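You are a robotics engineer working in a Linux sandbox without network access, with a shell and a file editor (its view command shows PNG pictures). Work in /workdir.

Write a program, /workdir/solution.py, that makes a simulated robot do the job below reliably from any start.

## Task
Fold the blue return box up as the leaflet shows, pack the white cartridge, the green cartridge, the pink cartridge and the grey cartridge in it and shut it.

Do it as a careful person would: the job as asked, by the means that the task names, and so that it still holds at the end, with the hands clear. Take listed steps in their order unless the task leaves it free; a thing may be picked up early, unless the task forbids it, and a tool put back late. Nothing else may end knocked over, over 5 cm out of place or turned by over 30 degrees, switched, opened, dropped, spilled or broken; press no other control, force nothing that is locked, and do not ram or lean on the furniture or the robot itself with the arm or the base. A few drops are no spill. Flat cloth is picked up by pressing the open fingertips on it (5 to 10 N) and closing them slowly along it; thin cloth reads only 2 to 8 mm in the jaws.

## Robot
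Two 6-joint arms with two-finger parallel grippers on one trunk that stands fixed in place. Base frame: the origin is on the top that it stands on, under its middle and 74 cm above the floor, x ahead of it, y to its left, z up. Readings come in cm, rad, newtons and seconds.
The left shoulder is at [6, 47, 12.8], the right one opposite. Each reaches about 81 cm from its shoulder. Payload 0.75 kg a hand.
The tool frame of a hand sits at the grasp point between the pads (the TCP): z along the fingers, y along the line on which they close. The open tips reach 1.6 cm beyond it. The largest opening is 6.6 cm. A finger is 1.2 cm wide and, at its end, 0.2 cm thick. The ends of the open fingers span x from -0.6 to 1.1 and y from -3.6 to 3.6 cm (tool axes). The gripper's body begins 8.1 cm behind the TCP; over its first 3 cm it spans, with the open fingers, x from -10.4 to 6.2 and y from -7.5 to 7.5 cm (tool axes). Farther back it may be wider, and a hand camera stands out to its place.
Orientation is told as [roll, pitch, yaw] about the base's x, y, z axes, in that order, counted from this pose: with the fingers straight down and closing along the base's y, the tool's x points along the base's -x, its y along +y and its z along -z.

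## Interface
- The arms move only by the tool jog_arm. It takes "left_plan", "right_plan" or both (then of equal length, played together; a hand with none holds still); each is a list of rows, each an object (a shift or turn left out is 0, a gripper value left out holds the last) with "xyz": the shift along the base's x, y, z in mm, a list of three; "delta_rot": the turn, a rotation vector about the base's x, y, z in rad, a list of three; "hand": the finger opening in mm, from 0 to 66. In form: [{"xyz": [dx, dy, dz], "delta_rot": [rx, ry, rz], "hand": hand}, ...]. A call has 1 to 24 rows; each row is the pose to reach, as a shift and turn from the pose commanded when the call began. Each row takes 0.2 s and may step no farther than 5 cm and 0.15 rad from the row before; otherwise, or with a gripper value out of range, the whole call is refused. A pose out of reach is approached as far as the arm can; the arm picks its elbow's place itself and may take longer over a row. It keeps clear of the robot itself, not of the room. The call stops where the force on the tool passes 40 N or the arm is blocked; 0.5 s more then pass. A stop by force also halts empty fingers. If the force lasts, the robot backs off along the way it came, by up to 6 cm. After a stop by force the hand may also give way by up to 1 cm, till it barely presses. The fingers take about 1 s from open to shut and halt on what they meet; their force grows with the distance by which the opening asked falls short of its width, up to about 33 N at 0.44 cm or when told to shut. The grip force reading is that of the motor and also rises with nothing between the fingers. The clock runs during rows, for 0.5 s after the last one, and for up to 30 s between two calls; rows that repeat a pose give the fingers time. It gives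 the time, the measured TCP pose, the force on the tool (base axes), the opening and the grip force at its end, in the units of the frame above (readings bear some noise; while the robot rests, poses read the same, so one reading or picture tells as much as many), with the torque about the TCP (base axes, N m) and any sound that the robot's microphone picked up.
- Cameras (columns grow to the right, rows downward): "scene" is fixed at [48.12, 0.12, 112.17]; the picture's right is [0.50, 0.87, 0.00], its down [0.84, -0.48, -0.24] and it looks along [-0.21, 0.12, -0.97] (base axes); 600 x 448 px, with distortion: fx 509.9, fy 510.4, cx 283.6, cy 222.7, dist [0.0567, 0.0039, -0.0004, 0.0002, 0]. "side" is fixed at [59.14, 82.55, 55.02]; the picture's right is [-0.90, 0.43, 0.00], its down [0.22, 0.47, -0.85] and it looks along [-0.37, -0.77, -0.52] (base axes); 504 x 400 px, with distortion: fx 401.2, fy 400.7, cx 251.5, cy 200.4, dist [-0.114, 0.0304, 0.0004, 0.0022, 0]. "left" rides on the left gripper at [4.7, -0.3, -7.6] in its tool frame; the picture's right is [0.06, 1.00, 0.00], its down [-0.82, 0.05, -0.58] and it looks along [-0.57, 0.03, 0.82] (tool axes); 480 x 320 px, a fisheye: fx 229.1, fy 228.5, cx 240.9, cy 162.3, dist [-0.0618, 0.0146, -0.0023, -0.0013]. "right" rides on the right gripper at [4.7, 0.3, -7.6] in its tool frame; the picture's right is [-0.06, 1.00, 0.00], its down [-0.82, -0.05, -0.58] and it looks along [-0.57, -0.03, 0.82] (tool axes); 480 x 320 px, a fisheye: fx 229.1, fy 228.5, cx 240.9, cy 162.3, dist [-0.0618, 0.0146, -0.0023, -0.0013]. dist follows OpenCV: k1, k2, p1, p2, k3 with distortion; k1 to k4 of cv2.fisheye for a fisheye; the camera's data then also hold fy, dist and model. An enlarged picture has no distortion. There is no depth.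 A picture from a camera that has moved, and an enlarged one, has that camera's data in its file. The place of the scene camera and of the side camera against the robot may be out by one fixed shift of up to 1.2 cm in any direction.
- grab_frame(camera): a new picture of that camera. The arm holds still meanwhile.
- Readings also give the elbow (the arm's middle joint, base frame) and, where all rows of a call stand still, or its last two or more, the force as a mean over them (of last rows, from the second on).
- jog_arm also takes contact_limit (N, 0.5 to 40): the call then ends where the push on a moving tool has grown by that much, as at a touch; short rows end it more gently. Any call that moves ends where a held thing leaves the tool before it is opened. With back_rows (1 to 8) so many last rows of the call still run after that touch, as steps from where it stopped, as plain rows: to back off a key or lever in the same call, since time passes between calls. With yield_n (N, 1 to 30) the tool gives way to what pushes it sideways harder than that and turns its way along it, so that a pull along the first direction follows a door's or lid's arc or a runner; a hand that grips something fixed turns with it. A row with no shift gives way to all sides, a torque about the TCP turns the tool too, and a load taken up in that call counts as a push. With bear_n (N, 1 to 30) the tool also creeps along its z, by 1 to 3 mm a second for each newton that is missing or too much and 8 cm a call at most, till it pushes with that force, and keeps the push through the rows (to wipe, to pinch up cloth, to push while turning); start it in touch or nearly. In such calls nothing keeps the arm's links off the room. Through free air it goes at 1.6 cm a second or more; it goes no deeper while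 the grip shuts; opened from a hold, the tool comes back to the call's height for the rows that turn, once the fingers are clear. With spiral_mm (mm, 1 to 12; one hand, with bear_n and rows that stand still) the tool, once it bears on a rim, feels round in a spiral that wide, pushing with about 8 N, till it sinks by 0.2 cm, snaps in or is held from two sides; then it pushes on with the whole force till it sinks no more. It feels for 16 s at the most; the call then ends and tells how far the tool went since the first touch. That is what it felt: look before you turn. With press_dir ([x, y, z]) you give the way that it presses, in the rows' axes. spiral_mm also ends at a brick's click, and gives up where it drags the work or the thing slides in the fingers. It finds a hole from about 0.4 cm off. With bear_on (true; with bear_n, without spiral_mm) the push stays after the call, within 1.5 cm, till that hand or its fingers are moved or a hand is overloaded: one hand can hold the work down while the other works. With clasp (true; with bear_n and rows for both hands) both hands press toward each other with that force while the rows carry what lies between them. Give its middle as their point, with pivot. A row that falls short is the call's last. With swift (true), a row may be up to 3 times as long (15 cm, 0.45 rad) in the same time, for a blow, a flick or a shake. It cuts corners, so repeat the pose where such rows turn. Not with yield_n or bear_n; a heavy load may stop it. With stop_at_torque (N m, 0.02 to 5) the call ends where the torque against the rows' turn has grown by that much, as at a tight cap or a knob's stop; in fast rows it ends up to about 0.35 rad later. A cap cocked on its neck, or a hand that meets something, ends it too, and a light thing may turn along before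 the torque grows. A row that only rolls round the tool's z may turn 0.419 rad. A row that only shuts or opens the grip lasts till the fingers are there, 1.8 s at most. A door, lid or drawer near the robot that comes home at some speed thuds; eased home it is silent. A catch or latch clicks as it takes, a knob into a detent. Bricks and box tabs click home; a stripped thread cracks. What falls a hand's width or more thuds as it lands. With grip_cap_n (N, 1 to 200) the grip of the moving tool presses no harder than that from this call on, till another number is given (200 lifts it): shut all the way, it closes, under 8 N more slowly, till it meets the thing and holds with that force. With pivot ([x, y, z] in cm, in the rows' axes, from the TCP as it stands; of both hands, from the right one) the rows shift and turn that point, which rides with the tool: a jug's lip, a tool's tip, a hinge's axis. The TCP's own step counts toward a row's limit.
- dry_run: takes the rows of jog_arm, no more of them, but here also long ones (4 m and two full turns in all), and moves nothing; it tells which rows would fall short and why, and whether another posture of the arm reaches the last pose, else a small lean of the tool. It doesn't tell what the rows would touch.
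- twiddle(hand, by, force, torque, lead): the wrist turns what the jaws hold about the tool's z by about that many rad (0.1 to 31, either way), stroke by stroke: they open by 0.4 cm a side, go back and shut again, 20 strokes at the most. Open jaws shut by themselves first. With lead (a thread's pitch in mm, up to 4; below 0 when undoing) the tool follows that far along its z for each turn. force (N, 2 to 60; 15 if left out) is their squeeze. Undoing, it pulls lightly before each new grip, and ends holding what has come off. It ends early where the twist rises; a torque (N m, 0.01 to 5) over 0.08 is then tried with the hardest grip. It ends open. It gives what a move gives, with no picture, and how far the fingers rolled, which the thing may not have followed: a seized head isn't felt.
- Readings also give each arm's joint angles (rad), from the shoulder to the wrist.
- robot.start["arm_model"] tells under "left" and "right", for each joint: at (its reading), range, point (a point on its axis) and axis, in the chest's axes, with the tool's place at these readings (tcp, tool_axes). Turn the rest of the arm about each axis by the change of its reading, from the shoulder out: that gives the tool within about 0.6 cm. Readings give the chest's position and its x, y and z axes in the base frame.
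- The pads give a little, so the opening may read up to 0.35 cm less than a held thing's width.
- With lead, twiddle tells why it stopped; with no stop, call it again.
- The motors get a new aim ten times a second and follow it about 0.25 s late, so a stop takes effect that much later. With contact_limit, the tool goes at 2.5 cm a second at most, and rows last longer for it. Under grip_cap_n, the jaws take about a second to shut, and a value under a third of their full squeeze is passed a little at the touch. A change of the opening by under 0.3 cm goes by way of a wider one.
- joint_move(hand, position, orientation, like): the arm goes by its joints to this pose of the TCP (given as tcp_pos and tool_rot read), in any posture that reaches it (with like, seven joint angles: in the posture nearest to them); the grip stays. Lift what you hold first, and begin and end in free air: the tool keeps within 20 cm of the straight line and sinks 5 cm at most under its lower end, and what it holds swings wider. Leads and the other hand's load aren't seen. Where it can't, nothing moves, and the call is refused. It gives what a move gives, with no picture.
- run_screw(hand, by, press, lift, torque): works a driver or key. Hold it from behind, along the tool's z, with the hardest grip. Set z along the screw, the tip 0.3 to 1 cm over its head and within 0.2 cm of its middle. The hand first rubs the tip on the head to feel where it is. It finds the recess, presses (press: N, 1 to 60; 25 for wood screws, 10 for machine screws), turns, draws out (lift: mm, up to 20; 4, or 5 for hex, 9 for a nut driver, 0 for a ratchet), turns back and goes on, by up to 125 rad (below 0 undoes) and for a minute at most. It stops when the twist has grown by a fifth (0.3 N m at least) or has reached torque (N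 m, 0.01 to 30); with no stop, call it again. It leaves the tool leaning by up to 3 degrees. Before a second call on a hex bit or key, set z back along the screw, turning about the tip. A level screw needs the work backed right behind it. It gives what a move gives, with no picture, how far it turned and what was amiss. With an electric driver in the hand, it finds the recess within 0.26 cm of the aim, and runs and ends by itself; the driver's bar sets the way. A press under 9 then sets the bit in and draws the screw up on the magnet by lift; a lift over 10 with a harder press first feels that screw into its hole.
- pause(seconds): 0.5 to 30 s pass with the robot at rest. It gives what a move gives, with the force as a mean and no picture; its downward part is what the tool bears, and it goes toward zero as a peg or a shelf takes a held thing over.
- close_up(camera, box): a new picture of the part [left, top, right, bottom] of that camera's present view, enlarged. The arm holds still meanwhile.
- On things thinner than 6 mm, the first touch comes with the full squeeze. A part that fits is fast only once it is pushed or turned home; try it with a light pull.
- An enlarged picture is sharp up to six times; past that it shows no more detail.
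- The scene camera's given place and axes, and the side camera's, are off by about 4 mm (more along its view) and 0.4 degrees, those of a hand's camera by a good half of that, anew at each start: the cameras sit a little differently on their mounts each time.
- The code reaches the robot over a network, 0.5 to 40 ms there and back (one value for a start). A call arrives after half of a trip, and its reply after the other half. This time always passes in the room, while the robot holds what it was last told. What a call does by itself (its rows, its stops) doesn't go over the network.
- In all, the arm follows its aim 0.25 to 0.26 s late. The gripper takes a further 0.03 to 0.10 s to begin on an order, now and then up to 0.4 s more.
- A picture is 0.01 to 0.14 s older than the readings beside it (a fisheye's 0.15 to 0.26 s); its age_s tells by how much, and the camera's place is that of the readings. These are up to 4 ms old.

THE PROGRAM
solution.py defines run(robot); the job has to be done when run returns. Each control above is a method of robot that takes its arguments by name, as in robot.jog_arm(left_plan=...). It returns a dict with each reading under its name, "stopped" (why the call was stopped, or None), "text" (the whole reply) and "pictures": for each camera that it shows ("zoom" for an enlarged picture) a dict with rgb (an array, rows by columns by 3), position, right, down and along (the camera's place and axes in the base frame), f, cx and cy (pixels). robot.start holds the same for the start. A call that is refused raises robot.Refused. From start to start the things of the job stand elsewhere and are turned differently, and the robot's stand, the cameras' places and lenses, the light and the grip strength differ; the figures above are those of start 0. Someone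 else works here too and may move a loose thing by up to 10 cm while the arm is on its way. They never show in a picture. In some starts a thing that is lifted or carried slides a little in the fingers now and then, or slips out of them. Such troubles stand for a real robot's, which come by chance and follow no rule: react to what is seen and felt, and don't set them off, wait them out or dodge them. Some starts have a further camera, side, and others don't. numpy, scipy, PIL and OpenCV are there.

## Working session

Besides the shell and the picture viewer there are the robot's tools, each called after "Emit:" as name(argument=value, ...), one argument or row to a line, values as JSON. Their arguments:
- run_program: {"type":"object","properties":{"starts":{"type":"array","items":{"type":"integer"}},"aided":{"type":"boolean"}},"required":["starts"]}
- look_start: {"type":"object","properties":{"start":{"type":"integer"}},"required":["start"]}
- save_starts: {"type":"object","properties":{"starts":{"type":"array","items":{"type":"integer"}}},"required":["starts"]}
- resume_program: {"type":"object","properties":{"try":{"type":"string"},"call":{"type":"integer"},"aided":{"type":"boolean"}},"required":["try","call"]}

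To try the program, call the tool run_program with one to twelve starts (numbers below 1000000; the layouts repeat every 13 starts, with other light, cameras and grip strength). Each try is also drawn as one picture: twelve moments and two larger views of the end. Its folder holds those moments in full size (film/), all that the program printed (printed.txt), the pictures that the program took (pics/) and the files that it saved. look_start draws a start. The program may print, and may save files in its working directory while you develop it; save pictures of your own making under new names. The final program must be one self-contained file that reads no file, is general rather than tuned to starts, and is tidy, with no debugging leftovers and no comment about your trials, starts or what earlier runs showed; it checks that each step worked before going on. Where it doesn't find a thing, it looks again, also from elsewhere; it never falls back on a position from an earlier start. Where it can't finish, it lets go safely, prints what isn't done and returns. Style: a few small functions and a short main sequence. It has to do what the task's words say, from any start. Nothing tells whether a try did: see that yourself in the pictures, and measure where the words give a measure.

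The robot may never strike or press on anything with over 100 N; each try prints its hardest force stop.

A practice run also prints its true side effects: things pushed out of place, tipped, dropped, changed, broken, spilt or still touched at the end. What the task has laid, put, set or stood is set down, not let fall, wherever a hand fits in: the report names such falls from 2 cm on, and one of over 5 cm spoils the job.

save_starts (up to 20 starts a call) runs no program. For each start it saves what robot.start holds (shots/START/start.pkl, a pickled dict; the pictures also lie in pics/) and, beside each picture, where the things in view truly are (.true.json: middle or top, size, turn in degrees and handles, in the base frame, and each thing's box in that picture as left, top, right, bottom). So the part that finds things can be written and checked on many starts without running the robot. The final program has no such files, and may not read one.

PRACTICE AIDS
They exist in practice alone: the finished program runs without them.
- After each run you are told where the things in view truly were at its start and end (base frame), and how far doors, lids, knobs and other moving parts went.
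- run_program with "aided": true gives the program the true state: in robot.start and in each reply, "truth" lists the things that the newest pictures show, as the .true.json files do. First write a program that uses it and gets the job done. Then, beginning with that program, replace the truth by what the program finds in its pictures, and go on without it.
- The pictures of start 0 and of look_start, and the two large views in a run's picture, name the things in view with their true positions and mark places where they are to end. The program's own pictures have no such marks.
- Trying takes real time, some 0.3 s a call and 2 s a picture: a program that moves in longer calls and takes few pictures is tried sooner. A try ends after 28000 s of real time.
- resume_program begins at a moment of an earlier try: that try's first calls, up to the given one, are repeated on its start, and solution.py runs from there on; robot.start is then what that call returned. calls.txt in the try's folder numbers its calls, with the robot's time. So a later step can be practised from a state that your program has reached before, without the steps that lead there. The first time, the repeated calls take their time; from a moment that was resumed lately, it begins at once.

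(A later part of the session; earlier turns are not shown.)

```bash
cd /workdir; ls; ls dev/n; wc -l dev/n/*.py; cat dev/n/1_arms.py
```

```text
__pycache__
dev
pics
runs
shots
solution.py
start0
view
1_arms.py
2_vision.py
3_steps.py
4_main.py
dbg.py
ed.py
lg.sh
mk.sh
sum.sh
t_cal.py
t_look.py
t_meas.py
  274 dev/n/1_arms.py
  347 dev/n/2_vision.py
  673 dev/n/3_steps.py
   15 dev/n/4_main.py
  101 dev/n/dbg.py
   10 dev/n/ed.py
   23 dev/n/t_cal.py
   32 dev/n/t_look.py
   20 dev/n/t_meas.py
 1495 total
"""Folds the blue return box, packs the four cartridges in it and shuts it. Lengths are in cm."""
import re
from collections import namedtuple
from functools import cached_property, partial
from itertools import compress, product, starmap

import cv2
import numpy as np
from scipy.ndimage import maximum_filter1d
from scipy.optimize import least_squares
from scipy.spatial.transform import Rotation

X, Y, Z = np.eye(3)
DOWN = [0, 0, -1]
LEFT, RIGHT = SIDES = ("left", "right")
SHOULDER = {LEFT: np.array([6, 47, 12.8]), RIGHT: np.array([6, -47, 12.8])}
UPPER_ARM, FOREARM, WRIST, ELBOW_CRANK = 30.6, 30.0, 20.0, .1974
GIVE = 6e-5  # how far an arm gives, per newton and squared reach
TIP, OPEN = 1.6, 6.6
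HANGING = np.diag([-1., 1, -1])


class Failed(Exception):
    """A step did not come off."""


def check(condition, trouble):
    if not condition:
        raise Failed(trouble)


# ---------------------------------------------------------------- poses: (position, tool axes)

def unit(v):
    return np.asarray(v, float) / (np.linalg.norm(v, axis=-1, keepdims=True) + 1e-12)


def rot(v):
    return Rotation.from_rotvec(v).as_matrix()


def rotvec(R):
    return Rotation.from_matrix(R).as_rotvec()


def slope(toward, degrees):
    """The direction that dips by so many degrees below a level one."""
    return np.cos(np.radians(degrees)) * toward - np.sin(np.radians(degrees)) * Z


def aimed(along, mount):
    """Tool axes with the fingers along the first direction and the gripper's bulky side toward the second."""
    z = unit(along)
    x = -unit(mount - z * (z @ mount))
    return np.column_stack([x, np.cross(z, x), z])


def tip_at(point, R, gap=0., finger=-Z):
    """The pose that puts a fingertip (the one on the given side, by default the lower) on a point."""
    side = np.sign(np.round(R[:, 1] @ finger, 1))
    return point - R @ [.25, side * gap / 2, TIP], R


def shifted(pose, by):
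    return pose[0] + by, pose[1]


def backed(pose, by):
    return shifted(pose, -by * pose[1][:, 2])


def twisted(pose, twist):
    return pose[0] + twist[:3], rot(twist[3:]) @ pose[1]


def between(a, b):
    """The twist that leads from one pose to another."""
    return np.r_[b[0] - a[0], rotvec(b[1] @ a[1].T)]


def line(a, b, step=3., rows=1):
    """Poses from a (left out) to b."""
    twist = between(a, b)
    count = int(np.ceil(max(rows, np.linalg.norm(twist[:3]) / step, np.linalg.norm(twist[3:]) / .1)))
    return [twisted(a, twist * k / count) for k in range(1, count + 1)]


# ---------------------------------------------------------------- the arms

def joints(side, pose, raised):
    """The joints' angles at a pose, the wrist bent up (raised) or down, and the tool's twist for a turn of each."""
    p, R = pose
    shoulder, wrist = SHOULDER[side], p - WRIST * R[:, 2]
    d = wrist - shoulder
    out = unit([d[0], d[1], 0])
    far = min(np.linalg.norm(d), UPPER_ARM + FOREARM - .01)
    lift = np.arctan2(d[2], d @ out) + np.arccos((UPPER_ARM**2 + far**2 - FOREARM**2) / (2 * UPPER_ARM * far))
    bend = np.arccos((UPPER_ARM**2 + FOREARM**2 - far**2) / (2 * UPPER_ARM * FOREARM))
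    elbow = shoulder + UPPER_ARM * (np.cos(lift) * out + np.sin(lift) * Z)
    along, across = -np.cos(lift + bend) * out - np.sin(lift + bend) * Z, np.cross(Z, out)
    below, way, mirror = np.cross(across, along), -1 if raised else 1, -1 if side == LEFT else 1
    pitch = way * np.arccos(np.clip(R[:, 2] @ along, -1, 1))
    swivel = np.arctan2(way * R[:, 2] @ across, way * R[:, 2] @ below)
    x = rot(along * swivel) @ rot(across * pitch) @ below
    roll = np.arctan2(np.cross(x, R[:, 0]) @ R[:, 2], x @ R[:, 0])
    angles = [mirror * np.arctan2(d[1], d[0]), np.pi / 2 - lift - ELBOW_CRANK, np.pi - bend + ELBOW_CRANK,
              mirror * swivel, pitch, mirror * roll]
    axes = np.array([mirror * Z, across, across, mirror * along, rot(along * swivel) @ across, mirror * R[:, 2]])
    points = np.array([shoulder, shoulder, elbow, wrist, wrist, wrist])
    return np.array(angles), np.hstack([np.cross(axes, p - points), axes]).T


class Arm:
    """One arm's true pose and aim, with allowances for its joints' offsets, sag and friction."""

    def __init__(self, side, reading):
        self.side = side
        self.errors = np.zeros(15)  # six joints' offsets, the shift of its foot, the shift and turn of its camera
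        self.sag, self.drag, self.adrift = np.zeros(6), np.zeros(3), False
        self.read(reading)
        self.aim = self.sent = self.pose

    def read(self, reading):
        turn = Rotation.from_euler("xyz", reading[self.side + "_tool_rot"]).as_matrix()
        self.told = np.array(reading[self.side + "_tcp_pos"]), turn @ HANGING
        self.raised = reading[self.side + "_joint angles"][5] < 0
        self.gap, self.force = reading[self.side + "_finger_gap"], reading[self.side + "_finger_force"]

    def error(self, pose, raised):
        """The twist from where the tool is read to where it is."""
        return joints(self.side, pose, raised)[1] @ self.errors[:6] + np.r_[self.errors[6:9], 0, 0, 0]

    @property
    def pose(self):
        return twisted(self.told, self.error(self.told, self.raised))

    @property
    def lag(self):
        return self.pose[0] - self.aim[0]

    def lead(self, pose):
        """The twist by which a command has to lead this pose, apart from the sag."""
        reach = np.linalg.norm((backed(pose, 10)[0] - SHOULDER[self.side])[:2])
        friction = joints(self.side, pose, self.raised)[1][:, :3] @ (self.drag * [.0035, .00033 * reach, .007])
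        return friction - self.error(pose, self.raised)

    def command(self, pose):
        """The pose to ask for so that the tool gets from its last aim to this one."""
        turn = joints(self.side, pose, self.raised)[0] - joints(self.side, self.aim, self.raised)[0]
        self.drag = np.clip(self.drag + turn[:3] / .002, -1, 1)
        self.aim = pose
        return twisted(pose, self.sag + self.lead(pose))

    def guess(self, press=0):
        """After the robot has changed its command by itself: aims at the present pose, or below it if it presses."""
        self.aim = shifted(self.pose, -GIVE * press * np.sum((self.pose[0] - SHOULDER[self.side])[:2]**2) * Z)
        self.sent, self.adrift = self.command(self.aim), True

    def learn(self):
        """In free air: takes the present pose as the aim and keeps what it lags behind the command."""
        if self.adrift:
            self.guess()
        self.aim, self.adrift = self.pose, False
        self.sag = between(self.aim, self.sent) - self.lead(self.aim)

    def rows(self, path):
        """Rows for jog_arm that lead through the poses."""
        rows, start = [], self.sent
        for pose in path:
            step = between(self.sent, self.command(pose))
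            excess = max(1, np.linalg.norm(step[:3]) / 4.9, np.linalg.norm(step[3:]) / .148)
            self.sent = twisted(self.sent, step / excess)
            twist = between(start, self.sent)
            rows.append({"xyz": (10 * twist[:3]).tolist(), "delta_rot": twist[3:].tolist()})
        return rows


class Bot:
    """The robot's moves, in true poses."""

    def __init__(self, robot):
        self.robot = robot
        self.arms = {side: Arm(side, robot.start) for side in SIDES}
        self.clicked, self.short = False, False

    def call(self, name, **args):
        reply = getattr(self.robot, name)(**args)
        if "left_tcp_pos" in reply:
            for arm in self.arms.values():
                arm.read(reply)
            self.clicked |= "click" in reply["text"]
            self.short = "out of reach" in reply["text"]
        return reply

    def play(self, paths, gaps=None, **options):
        """Runs the hands through lists of poses; returns why it ended early, if it did."""
        done, count = 0, max(map(len, paths.values()))
        while done < count:
            part = range(done, min(done + 24, count))
            plans = {side + "_plan": self.arms[side].rows([path[min(k, len(path) - 1)] for k in part])
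                     for side, path in paths.items()}
            for side, gap in (gaps or {}).items():
                for row, k in zip(plans[side + "_plan"], part):
                    row["hand"] = 10. * np.broadcast_to(gap, count)[k]
            stopped = self.call("jog_arm", **plans, **options)["stopped"]
            for arm in map(self.arms.get, paths):
                if stopped:
                    arm.sent, arm.aim, arm.adrift = arm.told, arm.pose, False
                elif self.short or "bear_n" in options:
                    arm.guess(options.get("bear_n", 0))
            if stopped and "held thing left" in stopped:
                done += int(re.search(r"row (\d+)", stopped)[1])
            elif stopped or self.short:
                return stopped or "out of reach"
            else:
                done = part.stop
        return None

    def move(self, side, poses, gap=None, step=3.):
        """Straight lines through the poses."""
        path = [self.arms[side].aim]
        for pose in poses:
            path += line(path[-1], pose, step)
        return self.play({side: path[1:]}, None if gap is None else {side: gap})

    def shift(self, side, *shifts, gap=None, step=3.):
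        """Straight lines through shifts from where the hand is."""
        return self.move(side, [shifted(self.arms[side].aim, by) for by in shifts], gap, step)

    def follow(self, side, keys, pose):
        """Runs through the poses given by rows of key values, the last of which is the opening."""
        values = np.concatenate([np.linspace(a, b, 5)[1:] for a, b in zip(keys, keys[1:])])
        return self.play({side: [pose(*value) for value in values]}, {side: values[:, -1]})

    def grip(self, side, gap=0., force=200):
        self.play({side: [self.arms[side].aim] * 6}, {side: gap}, grip_cap_n=force)
        return self.arms[side].gap

    def bear(self, side, force, rows=7, **options):
        """Lets the hand down on what is under it."""
        return self.play({side: [self.arms[side].aim] * rows}, bear_n=force, press_dir=DOWN, **options)

    def try_swing(self, side, pose, raised=False):
        """By the joints, through free air; returns whether the robot found a way."""
        arm = self.arms[side]
        p, R = goal = twisted(pose, -arm.error(pose, raised))
        before, after = joints(side, arm.told, arm.raised)[0], joints(side, goal, raised)[0]
        try:
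            self.call("joint_move", hand=side, position=p.tolist(), like=np.insert(after, 2, 0).tolist(),
                      orientation=Rotation.from_matrix(R @ HANGING).as_euler("xyz").tolist())
        except self.robot.Refused:
            return False
        arm.sent, arm.drag, arm.adrift = goal, np.sign(after - before)[:3], False
        arm.learn()
        return True

    def park(self, side):
        self.try_swing(side, (SHOULDER[side] * [0, .94, 0] + [26, 0, 26], aimed(-Z, X)))

    def swing(self, side, pose, raised=False):
        if not self.try_swing(side, pose, raised):
            self.park(side)
            check(self.try_swing(side, pose, raised), f"the {side} arm finds no way")

    def settle(self, side):
        """In free air: makes up for what the tool still lacks of its aim."""
        arm = self.arms[side]
        goal = arm.aim
        for _ in range(4):
            arm.learn()
            if np.linalg.norm(goal[0] - arm.pose[0]) < .12 or self.short:
                return
            self.play({side: [goal] * 2})
        arm.learn()
```

```bash
cd /workdir; cat dev/n/3_steps.py
```

```text
# ---------------------------------------------------------------- moves that many steps share

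END = {LEFT: 1, RIGHT: -1}  # the end of the box, along u, at which each hand works


def attempt(step, bot, *args):
    """Does a step, and again from where it left off if it fails."""
    for _ in range(2):
        try:
            return step(bot, *args)
        except Failed as trouble:
            print(f"Trying again: {trouble}.")
    return step(bot, *args)


def approach(bot, side, pose, gap, raised=False, via=9 * Z):
    """Brings a hand to pose(box), in free air, and looks at the box from there; again if it has moved."""
    bot.swing(side, shifted(pose(bot.box), via), raised)
    bot.look()
    for _ in range(3):
        bot.move(side, [shifted(pose(bot.box), via), pose(bot.box)], gap)
        bot.settle(side)
        if bot.look(side) < 1.5:
            return bot.box
        bot.shift(side, via)
    raise Failed("the box does not stay in place")


def let_go(bot, side):
    """Frees a hand from whatever it is at, setting down what it carries, and parks it."""
    arm = bot.arms[side]
    if 2.5 < arm.gap < 3.9 and arm.force > 10:
        for _ in range(2):
            bot.bear(side, 2, 24)
    bot.move(side, [arm.pose])
    bot.grip(side, min(arm.gap + 2.5, OPEN))
    bot.move(side, [shifted(backed(arm.aim, 1), Z), shifted(backed(arm.aim, 7), 3 * Z)])
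    bot.park(side)


def release(bot, side, gap=4.):
    """Lets go of a wall held from above."""
    bot.move(side, [bot.arms[side].pose])
    bot.grip(side, gap)
    bot.shift(side, 7 * Z, 11 * Z + 14 * END[side] * Y + 3 * X)


def hold_front(bot, side, facing=1):
    """Grips the front wall from above, which stands it upright; the gripper's bulky side faces its own end or not."""
    def pose(box, up=0):
        outward = END[side] * box.U
        return backed((box(3 * END[side], -6.65, 4.6), aimed(slope(-outward, 78), facing * outward)), up)
    box = approach(bot, side, lambda box: shifted(pose(box, 5.5), -.6 * box.V), 3.8, via=5 * Z + 8 * END[side] * Y)
    bot.move(side, [shifted(pose(box), -.6 * box.V)], step=1)
    bot.play({side: line(bot.arms[side].aim, pose(box), rows=5)}, {side: np.linspace(3.3, 1, 5)})
    if not .1 < bot.grip(side) < .6:
        release(bot, side)
        raise Failed("the front wall is not in the jaws")
    bot.expect({"front": 90})


def drag(bot, side, goal):
    """Slides the box to a place by the wall that this hand holds."""
    bot.look()
    for _ in range(3):
        box, (p, R) = bot.box, bot.arms[side].pose
        if apart(box, goal) < 1.2:
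            return
        places = np.linspace(box.place, goal.place, 4 + int(np.abs((goal.place - box.place) * [1, 1, .3]).max()))
        path = [(place(*(p - box.origin) @ box.R), place.R @ box.R.T @ R) for place in starmap(Box, places)]
        bot.move(side, path[:1])
        bot.play({side: path}, bear_n=2, press_dir=DOWN)
        bot.box = Box(*goal.place, box.folds)
        bot.look()
    check(apart(bot.box, goal) < 2, "the box does not slide to its place")


def hold_box(bot, side, goal, force, facing=1):
    """Takes the box by its front wall, brings it to a place and keeps it pressed down there."""
    hold_front(bot, side, facing)
    try:
        drag(bot, side, goal)
    except Failed:
        release(bot, side)
        raise
    bot.bear(side, force, bear_on=True)


def pry(bot, side, edge, inward, R):
    """Bends a flat flap up: a fingertip on the table is pushed against its edge and raised."""
    arm = bot.arms[side]
    bot.move(side, [tip_at(edge - .8 * inward + .9 * Z, R, OPEN)])
    bot.bear(side, 2, 9)
    bot.play({side: line(arm.aim, shifted(arm.aim, 1.2 * inward), .3)}, bear_n=2, press_dir=DOWN)
    bot.play({side: [arm.aim] * 6}, {side: np.linspace(5.5, 1.2, 6)})
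    bot.shift(side, 1.3 * inward + 2.6 * Z, step=.4)
    bot.shift(side, -5.5 * inward + 1.2 * Z, gap=4, step=1)


# ---------------------------------------------------------------- getting ready

HOME = Box(27.2, -18.3, 90)  # here the lid rises clear of the mast, and the left flap lies clear of the tray


def find_blank(bot):
    """Looks for the flat box with the scene camera and, failing that, with each hand's."""
    def found(view):
        bot.box = track([view], search(view, Box(25, 0, 0), range(0, 360, 4)))
        return support([view], bot.box) > SEEN
    if found(bot.scene_view()):
        return
    for side in SIDES:
        bot.swing(side, (28 * X + 14 * END[side] * Y + 30 * Z, aimed(-Z, END[side] * Y)))
        view = bot.hand_view(side)
        bot.park(side)
        if found(bot.scene_view()) or found(view):
            return
    raise Failed("the flat box is not in sight")


def on_blank(box, side, z):
    """The pose in which a hand's shut fingers press on its end of the flat blank."""
    if side == LEFT:
        return tip_at(box(15, 0, z), aimed(slope(-Y, 72), X))
    return tip_at(box(-21, 0, z), aimed(slope(Y, 80), -Y + .3 * X))


def at_home(box):
    return np.all(np.abs(box.place - HOME.place) < [2, 2.2, 6]) and box(9.45, 28, 0)[1] < -7.3


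def square_up(bot):
    """Both hands press on the ends of the blank and slide it to where it is folded."""
    for side in (RIGHT, LEFT):
        bot.swing(side, on_blank(bot.box, side, 14))
    bot.look()
    box = bot.box
    for side in SIDES:
        bot.move(side, [on_blank(box, side, 14), on_blank(box, side, 3.5)], 0)
        bot.settle(side)
        bot.move(side, [on_blank(box, side, 1.5)])
        bot.bear(side, 4, 10)
    ahead = HOME.place - box.place
    ahead[2] += np.clip(.4 * ahead[2], -3, 4)  # the card turns a little less than the fingertips do
    way = [Box(*box.place + ahead * [share**.7, share**.7, share]) for share in np.linspace(0, 1, 21)]
    paths = {side: [shifted(bot.arms[side].aim, on_blank(place, side, 0)[0] - on_blank(box, side, 0)[0])
                    for place in way] for side in SIDES}
    bot.play(paths, bear_n=4, press_dir=DOWN)
    bot.play({side: line(bot.arms[side].aim, paths[side][-1], rows=4) for side in SIDES}, bear_n=4, press_dir=DOWN)
    for side in SIDES:
        bot.shift(side, 3 * Z, 13 * Z, gap=OPEN)
    bot.park(LEFT)
    bot.box = HOME
    bot.look()
    check(at_home(bot.box), "the flat box did not slide to its place")


def calibrate_scene(bot):
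    """Finds how far the scene camera's height is out, from the size of the blank."""
    view = bot.scene_view(bot.box.rim()[0], 4)

    def world(values):
        return Box(*values[:3]), [View(view.picture, (view.eye + values[3] * Z, view.axes))]
    values, _ = fit(world, [*bot.box.place, 0], [2, 2, 6, 2], (.8, .4))
    bot.box, bot.scene_rise = Box(*values[:3]), bot.scene_rise + values[3]


def calibrate(bot, side):
    """Finds an arm's errors by looking at the blank in several postures."""
    out, shots = END[side] * Y, []
    for dip, mount, far, high, raised in ((90, X, 7, 12, False), (70, -X, 5, 12, False), (30, -out - Z, 13, 16, False),
                                          (35, X, 17, 9, False), (70, out, 7, 12, False), (50, Z, 12, 12, True)):
        if bot.try_swing(side, tip_at(27 * X - 5 * Y + far * out + high * Z, aimed(slope(-out, dip), mount)), raised):
            shots.append(bot.shot(side))
    check(bot.look() < .5, "the box was moved while the arm measured it")
    errors, count = arm_errors(shots, bot.box)
    check(len(shots) > 3 and count > 500, f"the {side} hand's camera does not see the box")
    bot.arms[side].errors = errors
    bot.arms[side].learn()


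def get_ready(bot):
    """Brings the blank to its place, measures the robot against it, and holds it down with the right hand."""
    find_blank(bot)
    if not at_home(bot.box):
        attempt(square_up, bot)
    calibrate_scene(bot)
    try:
        calibrate(bot, RIGHT)
        box = approach(bot, RIGHT, lambda box: on_blank(box, RIGHT, 4), 0)
        check(apart(box, HOME) < 3.5, "the flat box has been moved")
        bot.move(RIGHT, [on_blank(box, RIGHT, 1)])
        bot.bear(RIGHT, 6, bear_on=True)
        calibrate(bot, LEFT)
    except Failed:
        for side in SIDES:
            let_go(bot, side)
        raise


# ---------------------------------------------------------------- folding the box

WALL = {1: "back", -1: "front"}  # by their side along v


def ear_grip(box, wall, angle):
    """The left hand's pose on a wall's ear as the wall folds; the ear's bend keeps the gripper off the table."""
    bend = np.radians(np.interp(angle, [0, 45, 90, 175], [40, 42, 5, -36]))
    skew = np.radians(np.interp(angle, [30, 80], [-14 if wall < 0 else -3, 21]))
    up, inner = slope(wall * box.V, -angle), slope(wall * box.V, -angle - 90)
    ear = np.cos(bend) * box.U + np.sin(bend) * inner
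    return box(10.47, wall * 6.65, .15) + 4.1 * up + 2.8 * ear, aimed(-np.cos(skew) * ear - np.sin(skew) * up, up)


def under_ear(box, wall):
    return aimed(slope(-box.U, 33) - .15 * (wall < 0) * box.V, wall * box.V)


def pry_ear(bot, wall):
    """Bends a wall's flat ear at the left end up from the table."""
    ear = WALL[wall] + " ear", 1
    box = approach(bot, LEFT, lambda box: tip_at(box(18, wall * 9.4, 3), under_ear(box, wall), OPEN), OPEN, True,
                   9 * Z + 3 * Y)
    pry(bot, LEFT, box(16.83, wall * 9.4, 0), -box.U, under_ear(box, wall))
    bot.look(LEFT, unsure=[within(ear, 0, 40, 4)])
    check(bot.box.folds[ear] > 11, "the ear has not come up")


def fold_wall(bot, wall):
    """Folds the front or back wall by its ear, far enough past upright that it springs back to nearly that."""
    name, ear = WALL[wall], (WALL[wall] + " ear", 1)
    attempt(pry_ear, bot, wall)
    box = bot.box
    hold = ear_grip(box, wall, 0)
    below = backed(hold, -TIP)[0] * [1, 1, 0]
    bot.move(LEFT, [tip_at(below + far * box.U + high * Z, under_ear(box, wall), 4) for far, high in ((8, 2), (7, .9))], 4)
    bot.settle(LEFT)
    bot.move(LEFT, [tip_at(below + .6 * box.U + .8 * Z, under_ear(box, wall), 4)], step=.8)
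    bot.play({LEFT: line(bot.arms[LEFT].aim, hold, rows=6)}, {LEFT: np.linspace(3.4, 0, 6)})
    gripped = bot.grip(LEFT) > .1
    if gripped:
        bot.play({LEFT: [ear_grip(box, wall, angle) for angle in range(5, 156, 5)]})
        if wall < 0:
            bot.bear(LEFT, 18, 8)
        bot.play({LEFT: [ear_grip(box, wall, angle) for angle in range(150, 89, -5)]})
        bot.expect({name: 78, ear: 0})
    bot.grip(LEFT, 3)
    bot.shift(LEFT, 7 * box.U + 3 * Z, 12 * box.U + 8 * Z)
    check(gripped, f"the {name} wall's ear is not in the jaws")
    bot.look(LEFT, unsure=[within(name, 0, 94), within("lid", -40, 10)])
    check(bot.box.folds[name] > 60, f"the {name} wall does not stand")


def ears(end, angle):
    return {(name + " ear", end): angle for name in WALL.values()}


def unsure_ears(end):
    return [within(ear, 0, 120, 4) for ear in ears(end, 0)]


def least_ear(box, end):
    return min(map(box.folds.get, ears(end, 0)))


def push_ears(bot, side):
    """Sweeps both ears of an end inward, past square, with the shut fingers."""
    def pose(box, u, v, z):
        return tip_at(box(END[side] * u, v, z), aimed(slope(-END[side] * box.U, 38), Z))
    box = approach(bot, side, lambda box: pose(box, 21, -8, 6), 0, True, 6 * Z + 3 * END[side] * Y)
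    way = (19, 10.5, 4), (14.3, 10.3, 3.3), (14, 6, 3.3), (12, 4, 3.5), (9.5, 4, 3.5), (7.5, 5, 3.5), (9, 3.5, 4), (19, 2, 5)
    bot.move(side, [pose(box, u, wall * v, z) for wall in (-1, 1) for u, v, z in way] + [pose(box, 21, 0, 10)], step=1.5)
    bot.expect(ears(END[side], 70))
    bot.look(side, unsure=[within("back", 56, 90), *unsure_ears(END[side])])
    check(least_ear(bot.box, END[side]) > 45, "an ear has not gone in")


def at_end(box, side, u, z, dip, gap):
    """The pose for working on an end wall, by the place of the outer fingertip."""
    outward = END[side] * box.U
    return tip_at(box(END[side] * u, -.5, z), aimed(slope(-outward, dip), -box.V), gap, outward - Z)


def pry_end(bot):
    """Bends the edge of the flat flap at the left end up from the table."""
    box = approach(bot, LEFT, lambda box: at_end(box, LEFT, 25, 3, 33, OPEN), OPEN)
    pry(bot, LEFT, box(24.05, 0, 0), -box.U, at_end(box, LEFT, 0, 0, 33, 0)[1])
    bot.look(LEFT, unsure=[within(("inner", 1), 0, 40, 4)])
    check(bot.box.folds["inner", 1] > 8, "the end flap's edge has not come up")


def tilt_box(bot, degrees):
    """The left hand, which grips the finished end wall, tilts the other end of the box up."""
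    box, (p, R) = bot.box, bot.arms[LEFT].pose
    turn, foot = rot(box.V * np.radians(degrees)), box(10.8, 0, 0)
    p = foot + turn @ (box(10.45, (p - foot) @ box.V, p[2]) - foot)
    bot.play({LEFT: line(bot.arms[LEFT].aim, (p, turn @ aimed(-Z, -box.V)), rows=4)})


def flap(end, outer, roll):
    """The folds of an end's flap: of its outer wall, and of the two creases above it together."""
    return {("outer", end): outer, ("top", end): roll / 2, ("inner", end): roll / 2}


def look_at_flap(bot, side):
    """How far up an end's outer wall stands."""
    states = [*product(range(0, 61, 5), range(0, 131, 10)), (90, 180)]
    bot.look(side, unsure=[[flap(END[side], *state) for state in states]])
    return bot.box.folds["outer", END[side]]


def lift_end(bot, side):
    """Lifts an end's flap against the ears and bends its inner wall over, so that it springs back only halfway."""
    box = approach(bot, side, lambda box: at_end(box, side, 27, 4, 40, OPEN), OPEN, via=3 * Z)
    edge = box.rim()[0][RIM_PANEL == list(PANELS).index(("inner", END[side])), 2].max()
    entry = np.clip(edge - 1.3, .8, 3.2)
    bot.move(side, [at_end(box, side, 25.5, entry, 40, OPEN)])
    bot.settle(side)
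    if side == RIGHT:
        tilt_box(bot, 4)
    bot.move(side, [at_end(box, side, 22, min(entry, 1.6), 40, OPEN)], step=.9)
    if side == RIGHT:
        tilt_box(bot, -1)
    arc = [(10.8 + 8.2 * np.cos(angle), .15 + 8.2 * np.sin(angle), 36) for angle in np.radians([30, 55, 75, 92])]
    over = (8.8, 7.8, 36) if box.folds["back"] > 80 else (10.2, 8.6, 36)  # a leaning wall's ear stands in the way
    for keys in [(22, min(entry, 1.6), 40), (19, 1, 40), *arc, over], [over, (12, 8.8, 36), (21, 9, 36), (27, 7, 36)]:
        bot.follow(side, [(*key, OPEN) for key in keys], lambda *key: at_end(box, side, *key))
    check(look_at_flap(bot, side) > 24, "the end flap does not stay up")


def lie_across_ears(bot):
    """The right hand's open fingers pull the back wall upright by its ear, and hold both walls down by their ears."""
    def pose(box, v, z):
        R = aimed(slope(box.U, 12), Z)
        return box(-11.7, v, z) - R @ [1.2, 0, -.9], R
    box = bot.box
    bot.move(RIGHT, [shifted(pose(box, 2, 9.5), -7 * box.U), pose(box, 3.6, 9.3)], 6)
    bot.settle(RIGHT)
    bot.move(RIGHT, [pose(box, 3.6, 7.9)])
    bot.bear(RIGHT, 2)
    start = bot.arms[RIGHT].aim
    bot.play({RIGHT: line(start, shifted(start, -4.5 * box.V - .9 * Z), .35)}, bear_n=3, press_dir=DOWN)
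    bot.bear(RIGHT, 7, bear_on=True)
    bot.look(unsure=[within("back", 60, 94)])
    if bot.box.folds["back"] < 84:
        bot.shift(RIGHT, 3 * Z)
        raise Failed("the back wall is not upright")


def crease_ears(bot, side):
    """Presses each ear of an end flat against its wall, so that it springs back to square."""
    end, walls = END[side], list(WALL)[::-1]

    def pose(box, wall, u, v, z=3.3):
        return tip_at(box(end * u, wall * v, z), aimed(slope(box.V, 55 if wall > 0 else 90), -box.V))
    approach(bot, side, lambda box: pose(box, -1, 15.5, 1.5, 10), 0, via=5 * Z + 3 * end * Y)
    for reach in 5.3, 5.9, 6.4:
        box = bot.box
        for wall in walls:
            bot.move(side, [pose(box, wall, 15.5, 1.5, 12), pose(box, wall, 15.5, 1.5, 8)])
            bot.settle(side)
            way = (15.5, 1.5), (10.5, 2.4), (8.3, 3.3), (7, 4.4), (6.6, reach), (6.7, 3.5), (6.7, 2.5, 9), (6.7, 2.5, 12)
            bot.move(side, [pose(box, wall, *point) for point in way], step=1.2)
        bot.move(side, [pose(box, 1, 20, -2, 14)])
        bot.expect(ears(end, 90))
        bot.look(side, unsure=[*unsure_ears(end), within(("outer", end), 0, 45, 3)])
        walls = [wall for wall in walls if bot.box.folds[WALL[wall] + " ear", end] < 85]
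        if not walls:
            return
    check(least_ear(bot.box, end) > 78, "an ear does not stay in")


def roll_end(bot, side):
    """Stands an end's outer wall up, rolls its inner wall over the ears, and drives its tabs into the base."""
    end, arm = END[side], bot.arms[side]
    if bot.box.folds["outer", end] < 24:
        attempt(lift_end, bot, side)
    low = np.clip(6.3 * np.sin(np.radians(bot.box.folds["outer", end])) - 1, 1.4, 3.4)
    keys = [(26, low, 40, 5.5), (20, low, 38, 5.5), (16.3, low, 36, 5.5), (14, 3.7, 35, 5.5), (11.5, 3.7, 35, 5.5),
            (11.4, 3.7, 55, 4.6), (11.9, 4.5, 75, 4.2), (12, 4.3, 85, 3.9), (11.9, 3.6, 90, 4), (12, 3.4, 97, 3.8),
            (12.1, 3.6, 105, 3.2), (11.9, 3.6, 105, 2.3)]
    box = approach(bot, side, lambda box: at_end(box, side, *keys[0]), 5.5, via=6 * Z)
    if not any(bot.follow(side, pair, lambda *key: at_end(box, side, *key)) or np.linalg.norm(arm.lag) > 1.6
               for pair in zip(keys, keys[1:])):
        bot.grip(side, 0, 12)  # leaning, the jaws press the wall's foot to the ears and leave its top free to sink
        bot.bear(side, 18, 10)
    bot.move(side, [arm.pose])
    bot.grip(side, min(arm.gap + 3, OPEN))
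    bot.move(side, [at_end(box, side, 13.2, 10, 90, 4.5)])
    bot.move(side, [at_end(box, side, 20, 13, 50, OPEN), at_end(box, side, 25, 7, 36, OPEN)], OPEN)
    check(look_at_flap(bot, side) > 80 or bot.clicked, "the end wall springs open")
    press_end(bot, side, -1, 14)
    bot.move(side, [on_end(bot.box, side, 10, -1, 9), on_end(bot.box, side, 15, -1, 12)], step=1.5)
    check(bot.clicked, "the end wall's tabs have not clicked home")
    bot.expect(flap(end, 90, 180) | ears(end, 90))


def on_end(box, side, u, v, z):
    return tip_at(box(END[side] * u, v, z), aimed(slope(-END[side] * box.U, 35), -box.V))


def press_end(bot, side, v, force, **options):
    """Lays the shut fingers on top of an end wall and presses, which also drives its tabs into the base."""
    bot.move(side, [on_end(bot.box, side, 14, v, 8.5)], 0)
    bot.settle(side)
    bot.move(side, [on_end(bot.box, side, 9.8, v, 7.8)], step=1)
    bot.bear(side, force, 10, **options)


def hold_end(bot):
    """The left hand, which is over the finished end wall, grips it."""
    bot.look(LEFT)
    pose = bot.box(10.45, -.5, 4.4), aimed(-Z, -bot.box.V)
    bot.move(LEFT, [backed(pose, 6)], 3)
    bot.settle(LEFT)
    bot.move(LEFT, [pose], step=1)
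    if not .5 < bot.grip(LEFT) < 1.4:
        release(bot, LEFT)
        raise Failed("the end wall is not in the jaws")


def fold_walls(bot):
    for wall in WALL:
        attempt(fold_wall, bot, wall)
    bot.shift(RIGHT, 12 * Z)


def fold_left_end(bot):
    attempt(hold_box, bot, RIGHT, bot.box, 8)
    attempt(push_ears, bot, LEFT)
    attempt(pry_end, bot)
    attempt(lift_end, bot, LEFT)
    bot.shift(LEFT, 8 * Z)
    bot.park(LEFT)
    drag(bot, RIGHT, Box(28, -4, 90))
    release(bot, RIGHT)
    attempt(hold_box, bot, LEFT, Box(28, -4, 90), 10)
    attempt(push_ears, bot, RIGHT)
    attempt(lie_across_ears, bot)
    release(bot, LEFT)
    crease_ears(bot, LEFT)
    bot.clicked = False
    attempt(roll_end, bot, LEFT)


def fold_right_end(bot):
    attempt(hold_end, bot)
    bot.shift(RIGHT, 4 * Z, 8 * Z - 8 * Y)
    drag(bot, LEFT, Box(27, 4, 90))
    tilt_box(bot, -1)
    crease_ears(bot, RIGHT)
    bot.clicked = False
    attempt(roll_end, bot, RIGHT)
    bot.shift(RIGHT, 3 * Z - 20 * Y)
    bot.park(RIGHT)


# ---------------------------------------------------------------- packing

HUES = {"white": (0, 0, 1), "green": (-1, 1, 0), "pink": (1, -1, 0), "grey": (-1, -1, -1)}
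SLOTS = [(-4.7, 3.2), (1.7, 3.2), (-1.7, -2.2), (4.7, -2.2)] + [(u, v) for v in (3.2, .5, -2.2) for u in range(-5, 6)]


def leaning(point, along):
    """The pose for a cartridge that lies along a direction; the gripper leans toward that end."""
    return point + .6 * along, aimed(slope(-along, 73), along)


def survey(bot):
    """The cartridges in the box and those outside it; the left hand's camera looks for any that are missing."""
    bot.park(LEFT)
    bot.look()
    box, found = bot.box, []

    def add(view, middle):
        found.extend([new for new in find_cartridges(view, middle, 16)
                      if all(np.linalg.norm(new.top - old.top) > 2 for old in found)])
    for middle in (30, 38), (28, 8), (8, 28), (28, -22):
        if len(found) < len(HUES):
            add(bot.scene_view(level_grid(middle, 16, 3.9, 2).reshape(-1, 3), 4), middle)
    for x, y, toward in (32, 42, X), (32, 26, X), (14, 26, -Y), (*box.origin[:2], -box.V):
        if len(found) < len(HUES):
            bot.swing(LEFT, leaning(np.array([x, y, 14]), toward))
            add(bot.hand_view(LEFT), (x, y))
    check(len(found) == len(HUES), "a cartridge is not in sight")
    inside = [np.all(np.abs((one.top - box.origin) @ box.R)[:2] < [9, 5.5]) for one in found]
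    return [list(compress(found, np.equal(inside, where))) for where in (True, False)]


def pick(bot, cartridge):
    """Grips a cartridge across its middle, after a look from close by, and lifts it."""
    def pose(cartridge, up):
        away = np.sign(cartridge.along @ (unit(cartridge.top - SHOULDER[LEFT]) + .3 * X))
        return shifted(leaning(cartridge.top, away * cartridge.along), (up - .1) * Z)
    bot.swing(LEFT, pose(cartridge, 12))
    for _ in range(3):
        bot.move(LEFT, [pose(cartridge, 9), pose(cartridge, 4.5)], 5.4)
        bot.settle(LEFT)
        near = find_cartridges(bot.hand_view(LEFT), cartridge.top, 4)
        check(near, "the cartridge is no longer where it was")
        before, cartridge = cartridge, min(near, key=lambda one: np.linalg.norm(one.top - cartridge.top))
        if np.linalg.norm(cartridge.top - before.top) < 1:
            break
    bot.move(LEFT, [pose(cartridge, 2.5), pose(cartridge, 0)], step=1)
    held = 3 < bot.grip(LEFT) < 3.8
    if not held:
        bot.grip(LEFT, 5.4)
    bot.shift(LEFT, 3 * Z, 9.5 * Z)
    check(held, "the cartridge is not in the jaws")


def put_in(bot, packed):
    """Sets the held cartridge down on a free spot of the box's floor."""
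    def room(slot):
        ends = bot.box(*slot, CARTRIDGE_TOP) + np.outer([-1, 0, 1], bot.box.V)
        return min([4.2] + [np.linalg.norm(ends - one.top - k * one.along, axis=1).min()
                            for one in packed for k in (-1, 0, 1)])

    def pose(up):
        return leaning(bot.box(*slot, 2.3 + up), -bot.box.V)
    slot = max(SLOTS, key=room)
    bot.move(LEFT, [shifted(pose(9.5), -6 * bot.box.V), pose(9)], step=2)
    bot.look(LEFT)
    bot.move(LEFT, [pose(9), pose(3.5)], step=2)
    bot.settle(LEFT)
    if bot.arms[LEFT].gap > 2.5:
        bot.move(LEFT, [pose(.8 if room(slot) > 3.5 else 2.6)], step=1)
        bot.bear(LEFT, 2, 6)
    bot.grip(LEFT, 4.4)
    bot.shift(LEFT, 4 * Z, 10 * Z - 2 * bot.box.V, 13 * Z - 12 * bot.box.V, step=2)


def pack(bot):
    """Packs the cartridges in the order of their names."""
    drag(bot, LEFT, Box(27, -1, 145))
    release(bot, LEFT, 3)
    for _ in range(3 * len(HUES)):
        packed, loose = survey(bot)
        if not loose:
            return
        ordered = []
        for hue in HUES.values():
            ordered.append(max((one for one in packed + loose if all(one is not other for other in ordered)),
                               key=lambda one: one.colour @ hue))
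        try:
            pick(bot, next(one for one in ordered if any(one is other for other in loose)))
            put_in(bot, packed)
        except Failed as trouble:
            print(f"Trying again: {trouble}.")
    raise Failed("a cartridge is still outside the box")


# ---------------------------------------------------------------- shutting the box

def lid_axes(box, angle):
    """The lid's hinge, and the directions up the lid and out of its inner face when it leans forward by an angle."""
    hinge = box(0, 6.65, .15) + 6.38 * slope(box.V, -box.folds["back"])
    return hinge, slope(-box.V, angle - 90), slope(-box.V, angle)


def at_wing(box, side, angle, u, up, out, turn, gap):
    """The pose with the lid's side between the jaws, by the place of the fingertip in front of the lid."""
    hinge, S, N = lid_axes(box, angle)
    outward, turn = END[side] * box.U, np.radians(turn)
    R = aimed(-np.cos(turn) * outward - np.sin(turn) * N - .27 * S, S)
    return tip_at(hinge + u * outward + up * S + out * N, R, gap, N)


def at_tuck(box, angle, fold):
    """The pose in which the right hand's shut fingers push the tuck flap to a fold, above the front wall."""
    hinge, S, N = lid_axes(box, angle)
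    crease, c, s = hinge + 6 * box.U + 13 * S, np.cos(np.radians(fold)), np.sin(np.radians(fold))
    radius = min(np.interp(fold, [60, 110], [5.4, 4.4]), crease[2] - 7.9)
    point = crease + radius * (c * S + s * N) + .85 * (s * S - c * N)
    return tip_at(point, aimed(.45 * box.U + .45 * box.V - .77 * Z, -box.V))


def lean(box):
    return box.folds["back"] + box.folds["lid"] - 90


def pinch_wing(bot, side):
    """Sweeps a wing round with one finger while the other backs the lid, and pinches it flat on the lid."""
    keys = [(17.5, 6.2, -2.8, 0, 6), (12.9, 6.2, -2.8, 0, 6), (12.9, 6.2, -1, 0, 6), (12.8, 6.2, 2.3, 12, 6),
            (12.4, 6.2, 3.7, 30, 6), (11.3, 6.4, 4.4, 45, 6), (9.9, 7.2, 4.5, 32, 6), (8.2, 8.6, 3.7, 10, 6),
            (7.3, 9.8, 3, 0, 4.8), (7.3, 10.1, .9, 0, 1.7)]
    bot.look(unsure=[within("back", 82, 92), within("lid", -30, 60)])
    box = approach(bot, side, lambda box: at_wing(box, side, lean(box), *keys[0]), 6, True, 2 * Z + 2 * END[side] * Y)
    bot.follow(side, keys, lambda *key: at_wing(box, side, lean(box), *key))
    bot.settle(side)
    if not .45 < bot.grip(side) < .9:
        leave_wing(bot, side)
        raise Failed("the wing is not pinched against the lid")
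    bot.expect({("wing", END[side]): 170})


def leave_wing(bot, side):
    """Lets go of the lid and its wing, and measures how far the wing springs back."""
    box, wing = bot.box, ("wing", END[side])
    keys = [(7.3, 10, .6, 0, 1.1), (7.3, 10, 3, 0, 4.8), (13, 9, 3, 0, 4.8), (19, 9, 3, 0, 4.8)]
    bot.follow(side, keys, lambda *key: at_wing(box, side, lean(box), *key))
    bot.look(side, unsure=[within(wing, 0, 120, 4)])
    return bot.box.folds[wing]


def fold_wing(bot, side):
    pinch_wing(bot, side)
    check(leave_wing(bot, side) > 86, "the wing springs back too far")


def tuck_in(bot):
    """The left hand lowers the lid by its pinched wing while the right folds the tuck flap in behind the front wall."""
    def lid(angles):
        return [at_wing(box, LEFT, angle, 7.3, 10, .45, 0, .7) for angle in angles]
    box, (left, right) = bot.box, bot.arms.values()
    bot.play({LEFT: lid(np.linspace(lean(box), 36, 18))})
    bot.settle(LEFT)
    bot.swing(RIGHT, shifted(at_tuck(box, 36, -35), 5 * Z - 10 * box.U))
    bot.move(RIGHT, [at_tuck(box, 36, -35)], 0)
    bot.settle(RIGHT)
    bot.play({RIGHT: [at_tuck(box, 36, fold) for fold in range(-30, 123, 4)]})
    for angles in range(38, 51, 2), (52, 53, 54), (55, 56, 57), range(58, 73, 2):
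        lead = left.lag - right.lag
        bot.play({LEFT: lid(angles), RIGHT: [shifted(at_tuck(box, angle, 116), lead) for angle in angles]})
    bot.shift(RIGHT, 2 * Z - 2.5 * box.V, 7 * Z - 4 * box.V - 6 * box.U, 9 * Z - 20 * box.U, step=1.5)
    bot.play({LEFT: lid([73, 74, 75])})
    bot.expect({"lid": 164 - box.folds["back"], "tuck": 100})


def leave_lid(bot):
    """The right hand holds the box down by its end wall while the left draws its fingers out from under the lid."""
    box = approach(bot, RIGHT, lambda box: on_end(box, RIGHT, 14, -3.5, 8.5), 0, via=4 * Z - 3 * Y)
    press_end(bot, RIGHT, -3.5, 7, bear_on=True)
    keys = [(7.3, 10, .45, 0, .7), (7.6, 10, 1.1, -10, 1.4), (8, 10, 1.7, -20, 2), (10.5, 10, 1.7, -20, 2),
            (15, 10, 1.2, -20, 2)]
    bot.follow(LEFT, keys, lambda *key: at_wing(box, LEFT, 75, *key))
    bot.shift(LEFT, 5 * box.U + 5 * Z)
    bot.move(RIGHT, [on_end(box, RIGHT, u, -3.5, z) for u, z in ((10, 8), (14, 9), (18, 13))], step=1)
    bot.expect({("wing", 1): 92})
    bot.look(LEFT, RIGHT, unsure=[within("lid", 20, 94)])
    check(bot.box.folds["lid"] > 64, "the tuck flap has not gone in")


def press_lid(bot):
    """Presses the lid down on the walls, and sees that it stays there."""
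    def pose(box, z):
        return tip_at(box(0, -4, z), aimed(slope(box.U, 55), -box.V))
    box = approach(bot, RIGHT, lambda box: pose(box, 13), 0, via=3 * Z)
    bot.move(RIGHT, [pose(box, 10)], step=1)
    bot.bear(RIGHT, 8, 24)
    bot.shift(RIGHT, 7 * Z, 12 * Z - 15 * box.U)
    bot.expect({"lid": 90, "tuck": 90})
    bot.look(RIGHT, LEFT, unsure=[within("lid", 50, 94)])
    check(lean(bot.box) > 85, "the lid does not stay down")


def fold_wings(bot):
    """Folds the right wing, and leaves the left hand with the left one pinched against the lid."""
    attempt(hold_box, bot, LEFT, Box(29, -1, 90), 14, -1)
    attempt(fold_wing, bot, RIGHT)
    bot.shift(RIGHT, 6 * Z - 4 * Y)
    release(bot, LEFT)
    attempt(hold_box, bot, RIGHT, Box(28, -4, 90), 14)
    attempt(pinch_wing, bot, LEFT)
    release(bot, RIGHT)


def shut(bot):
    tuck_in(bot)
    leave_lid(bot)
    attempt(press_lid, bot)
```

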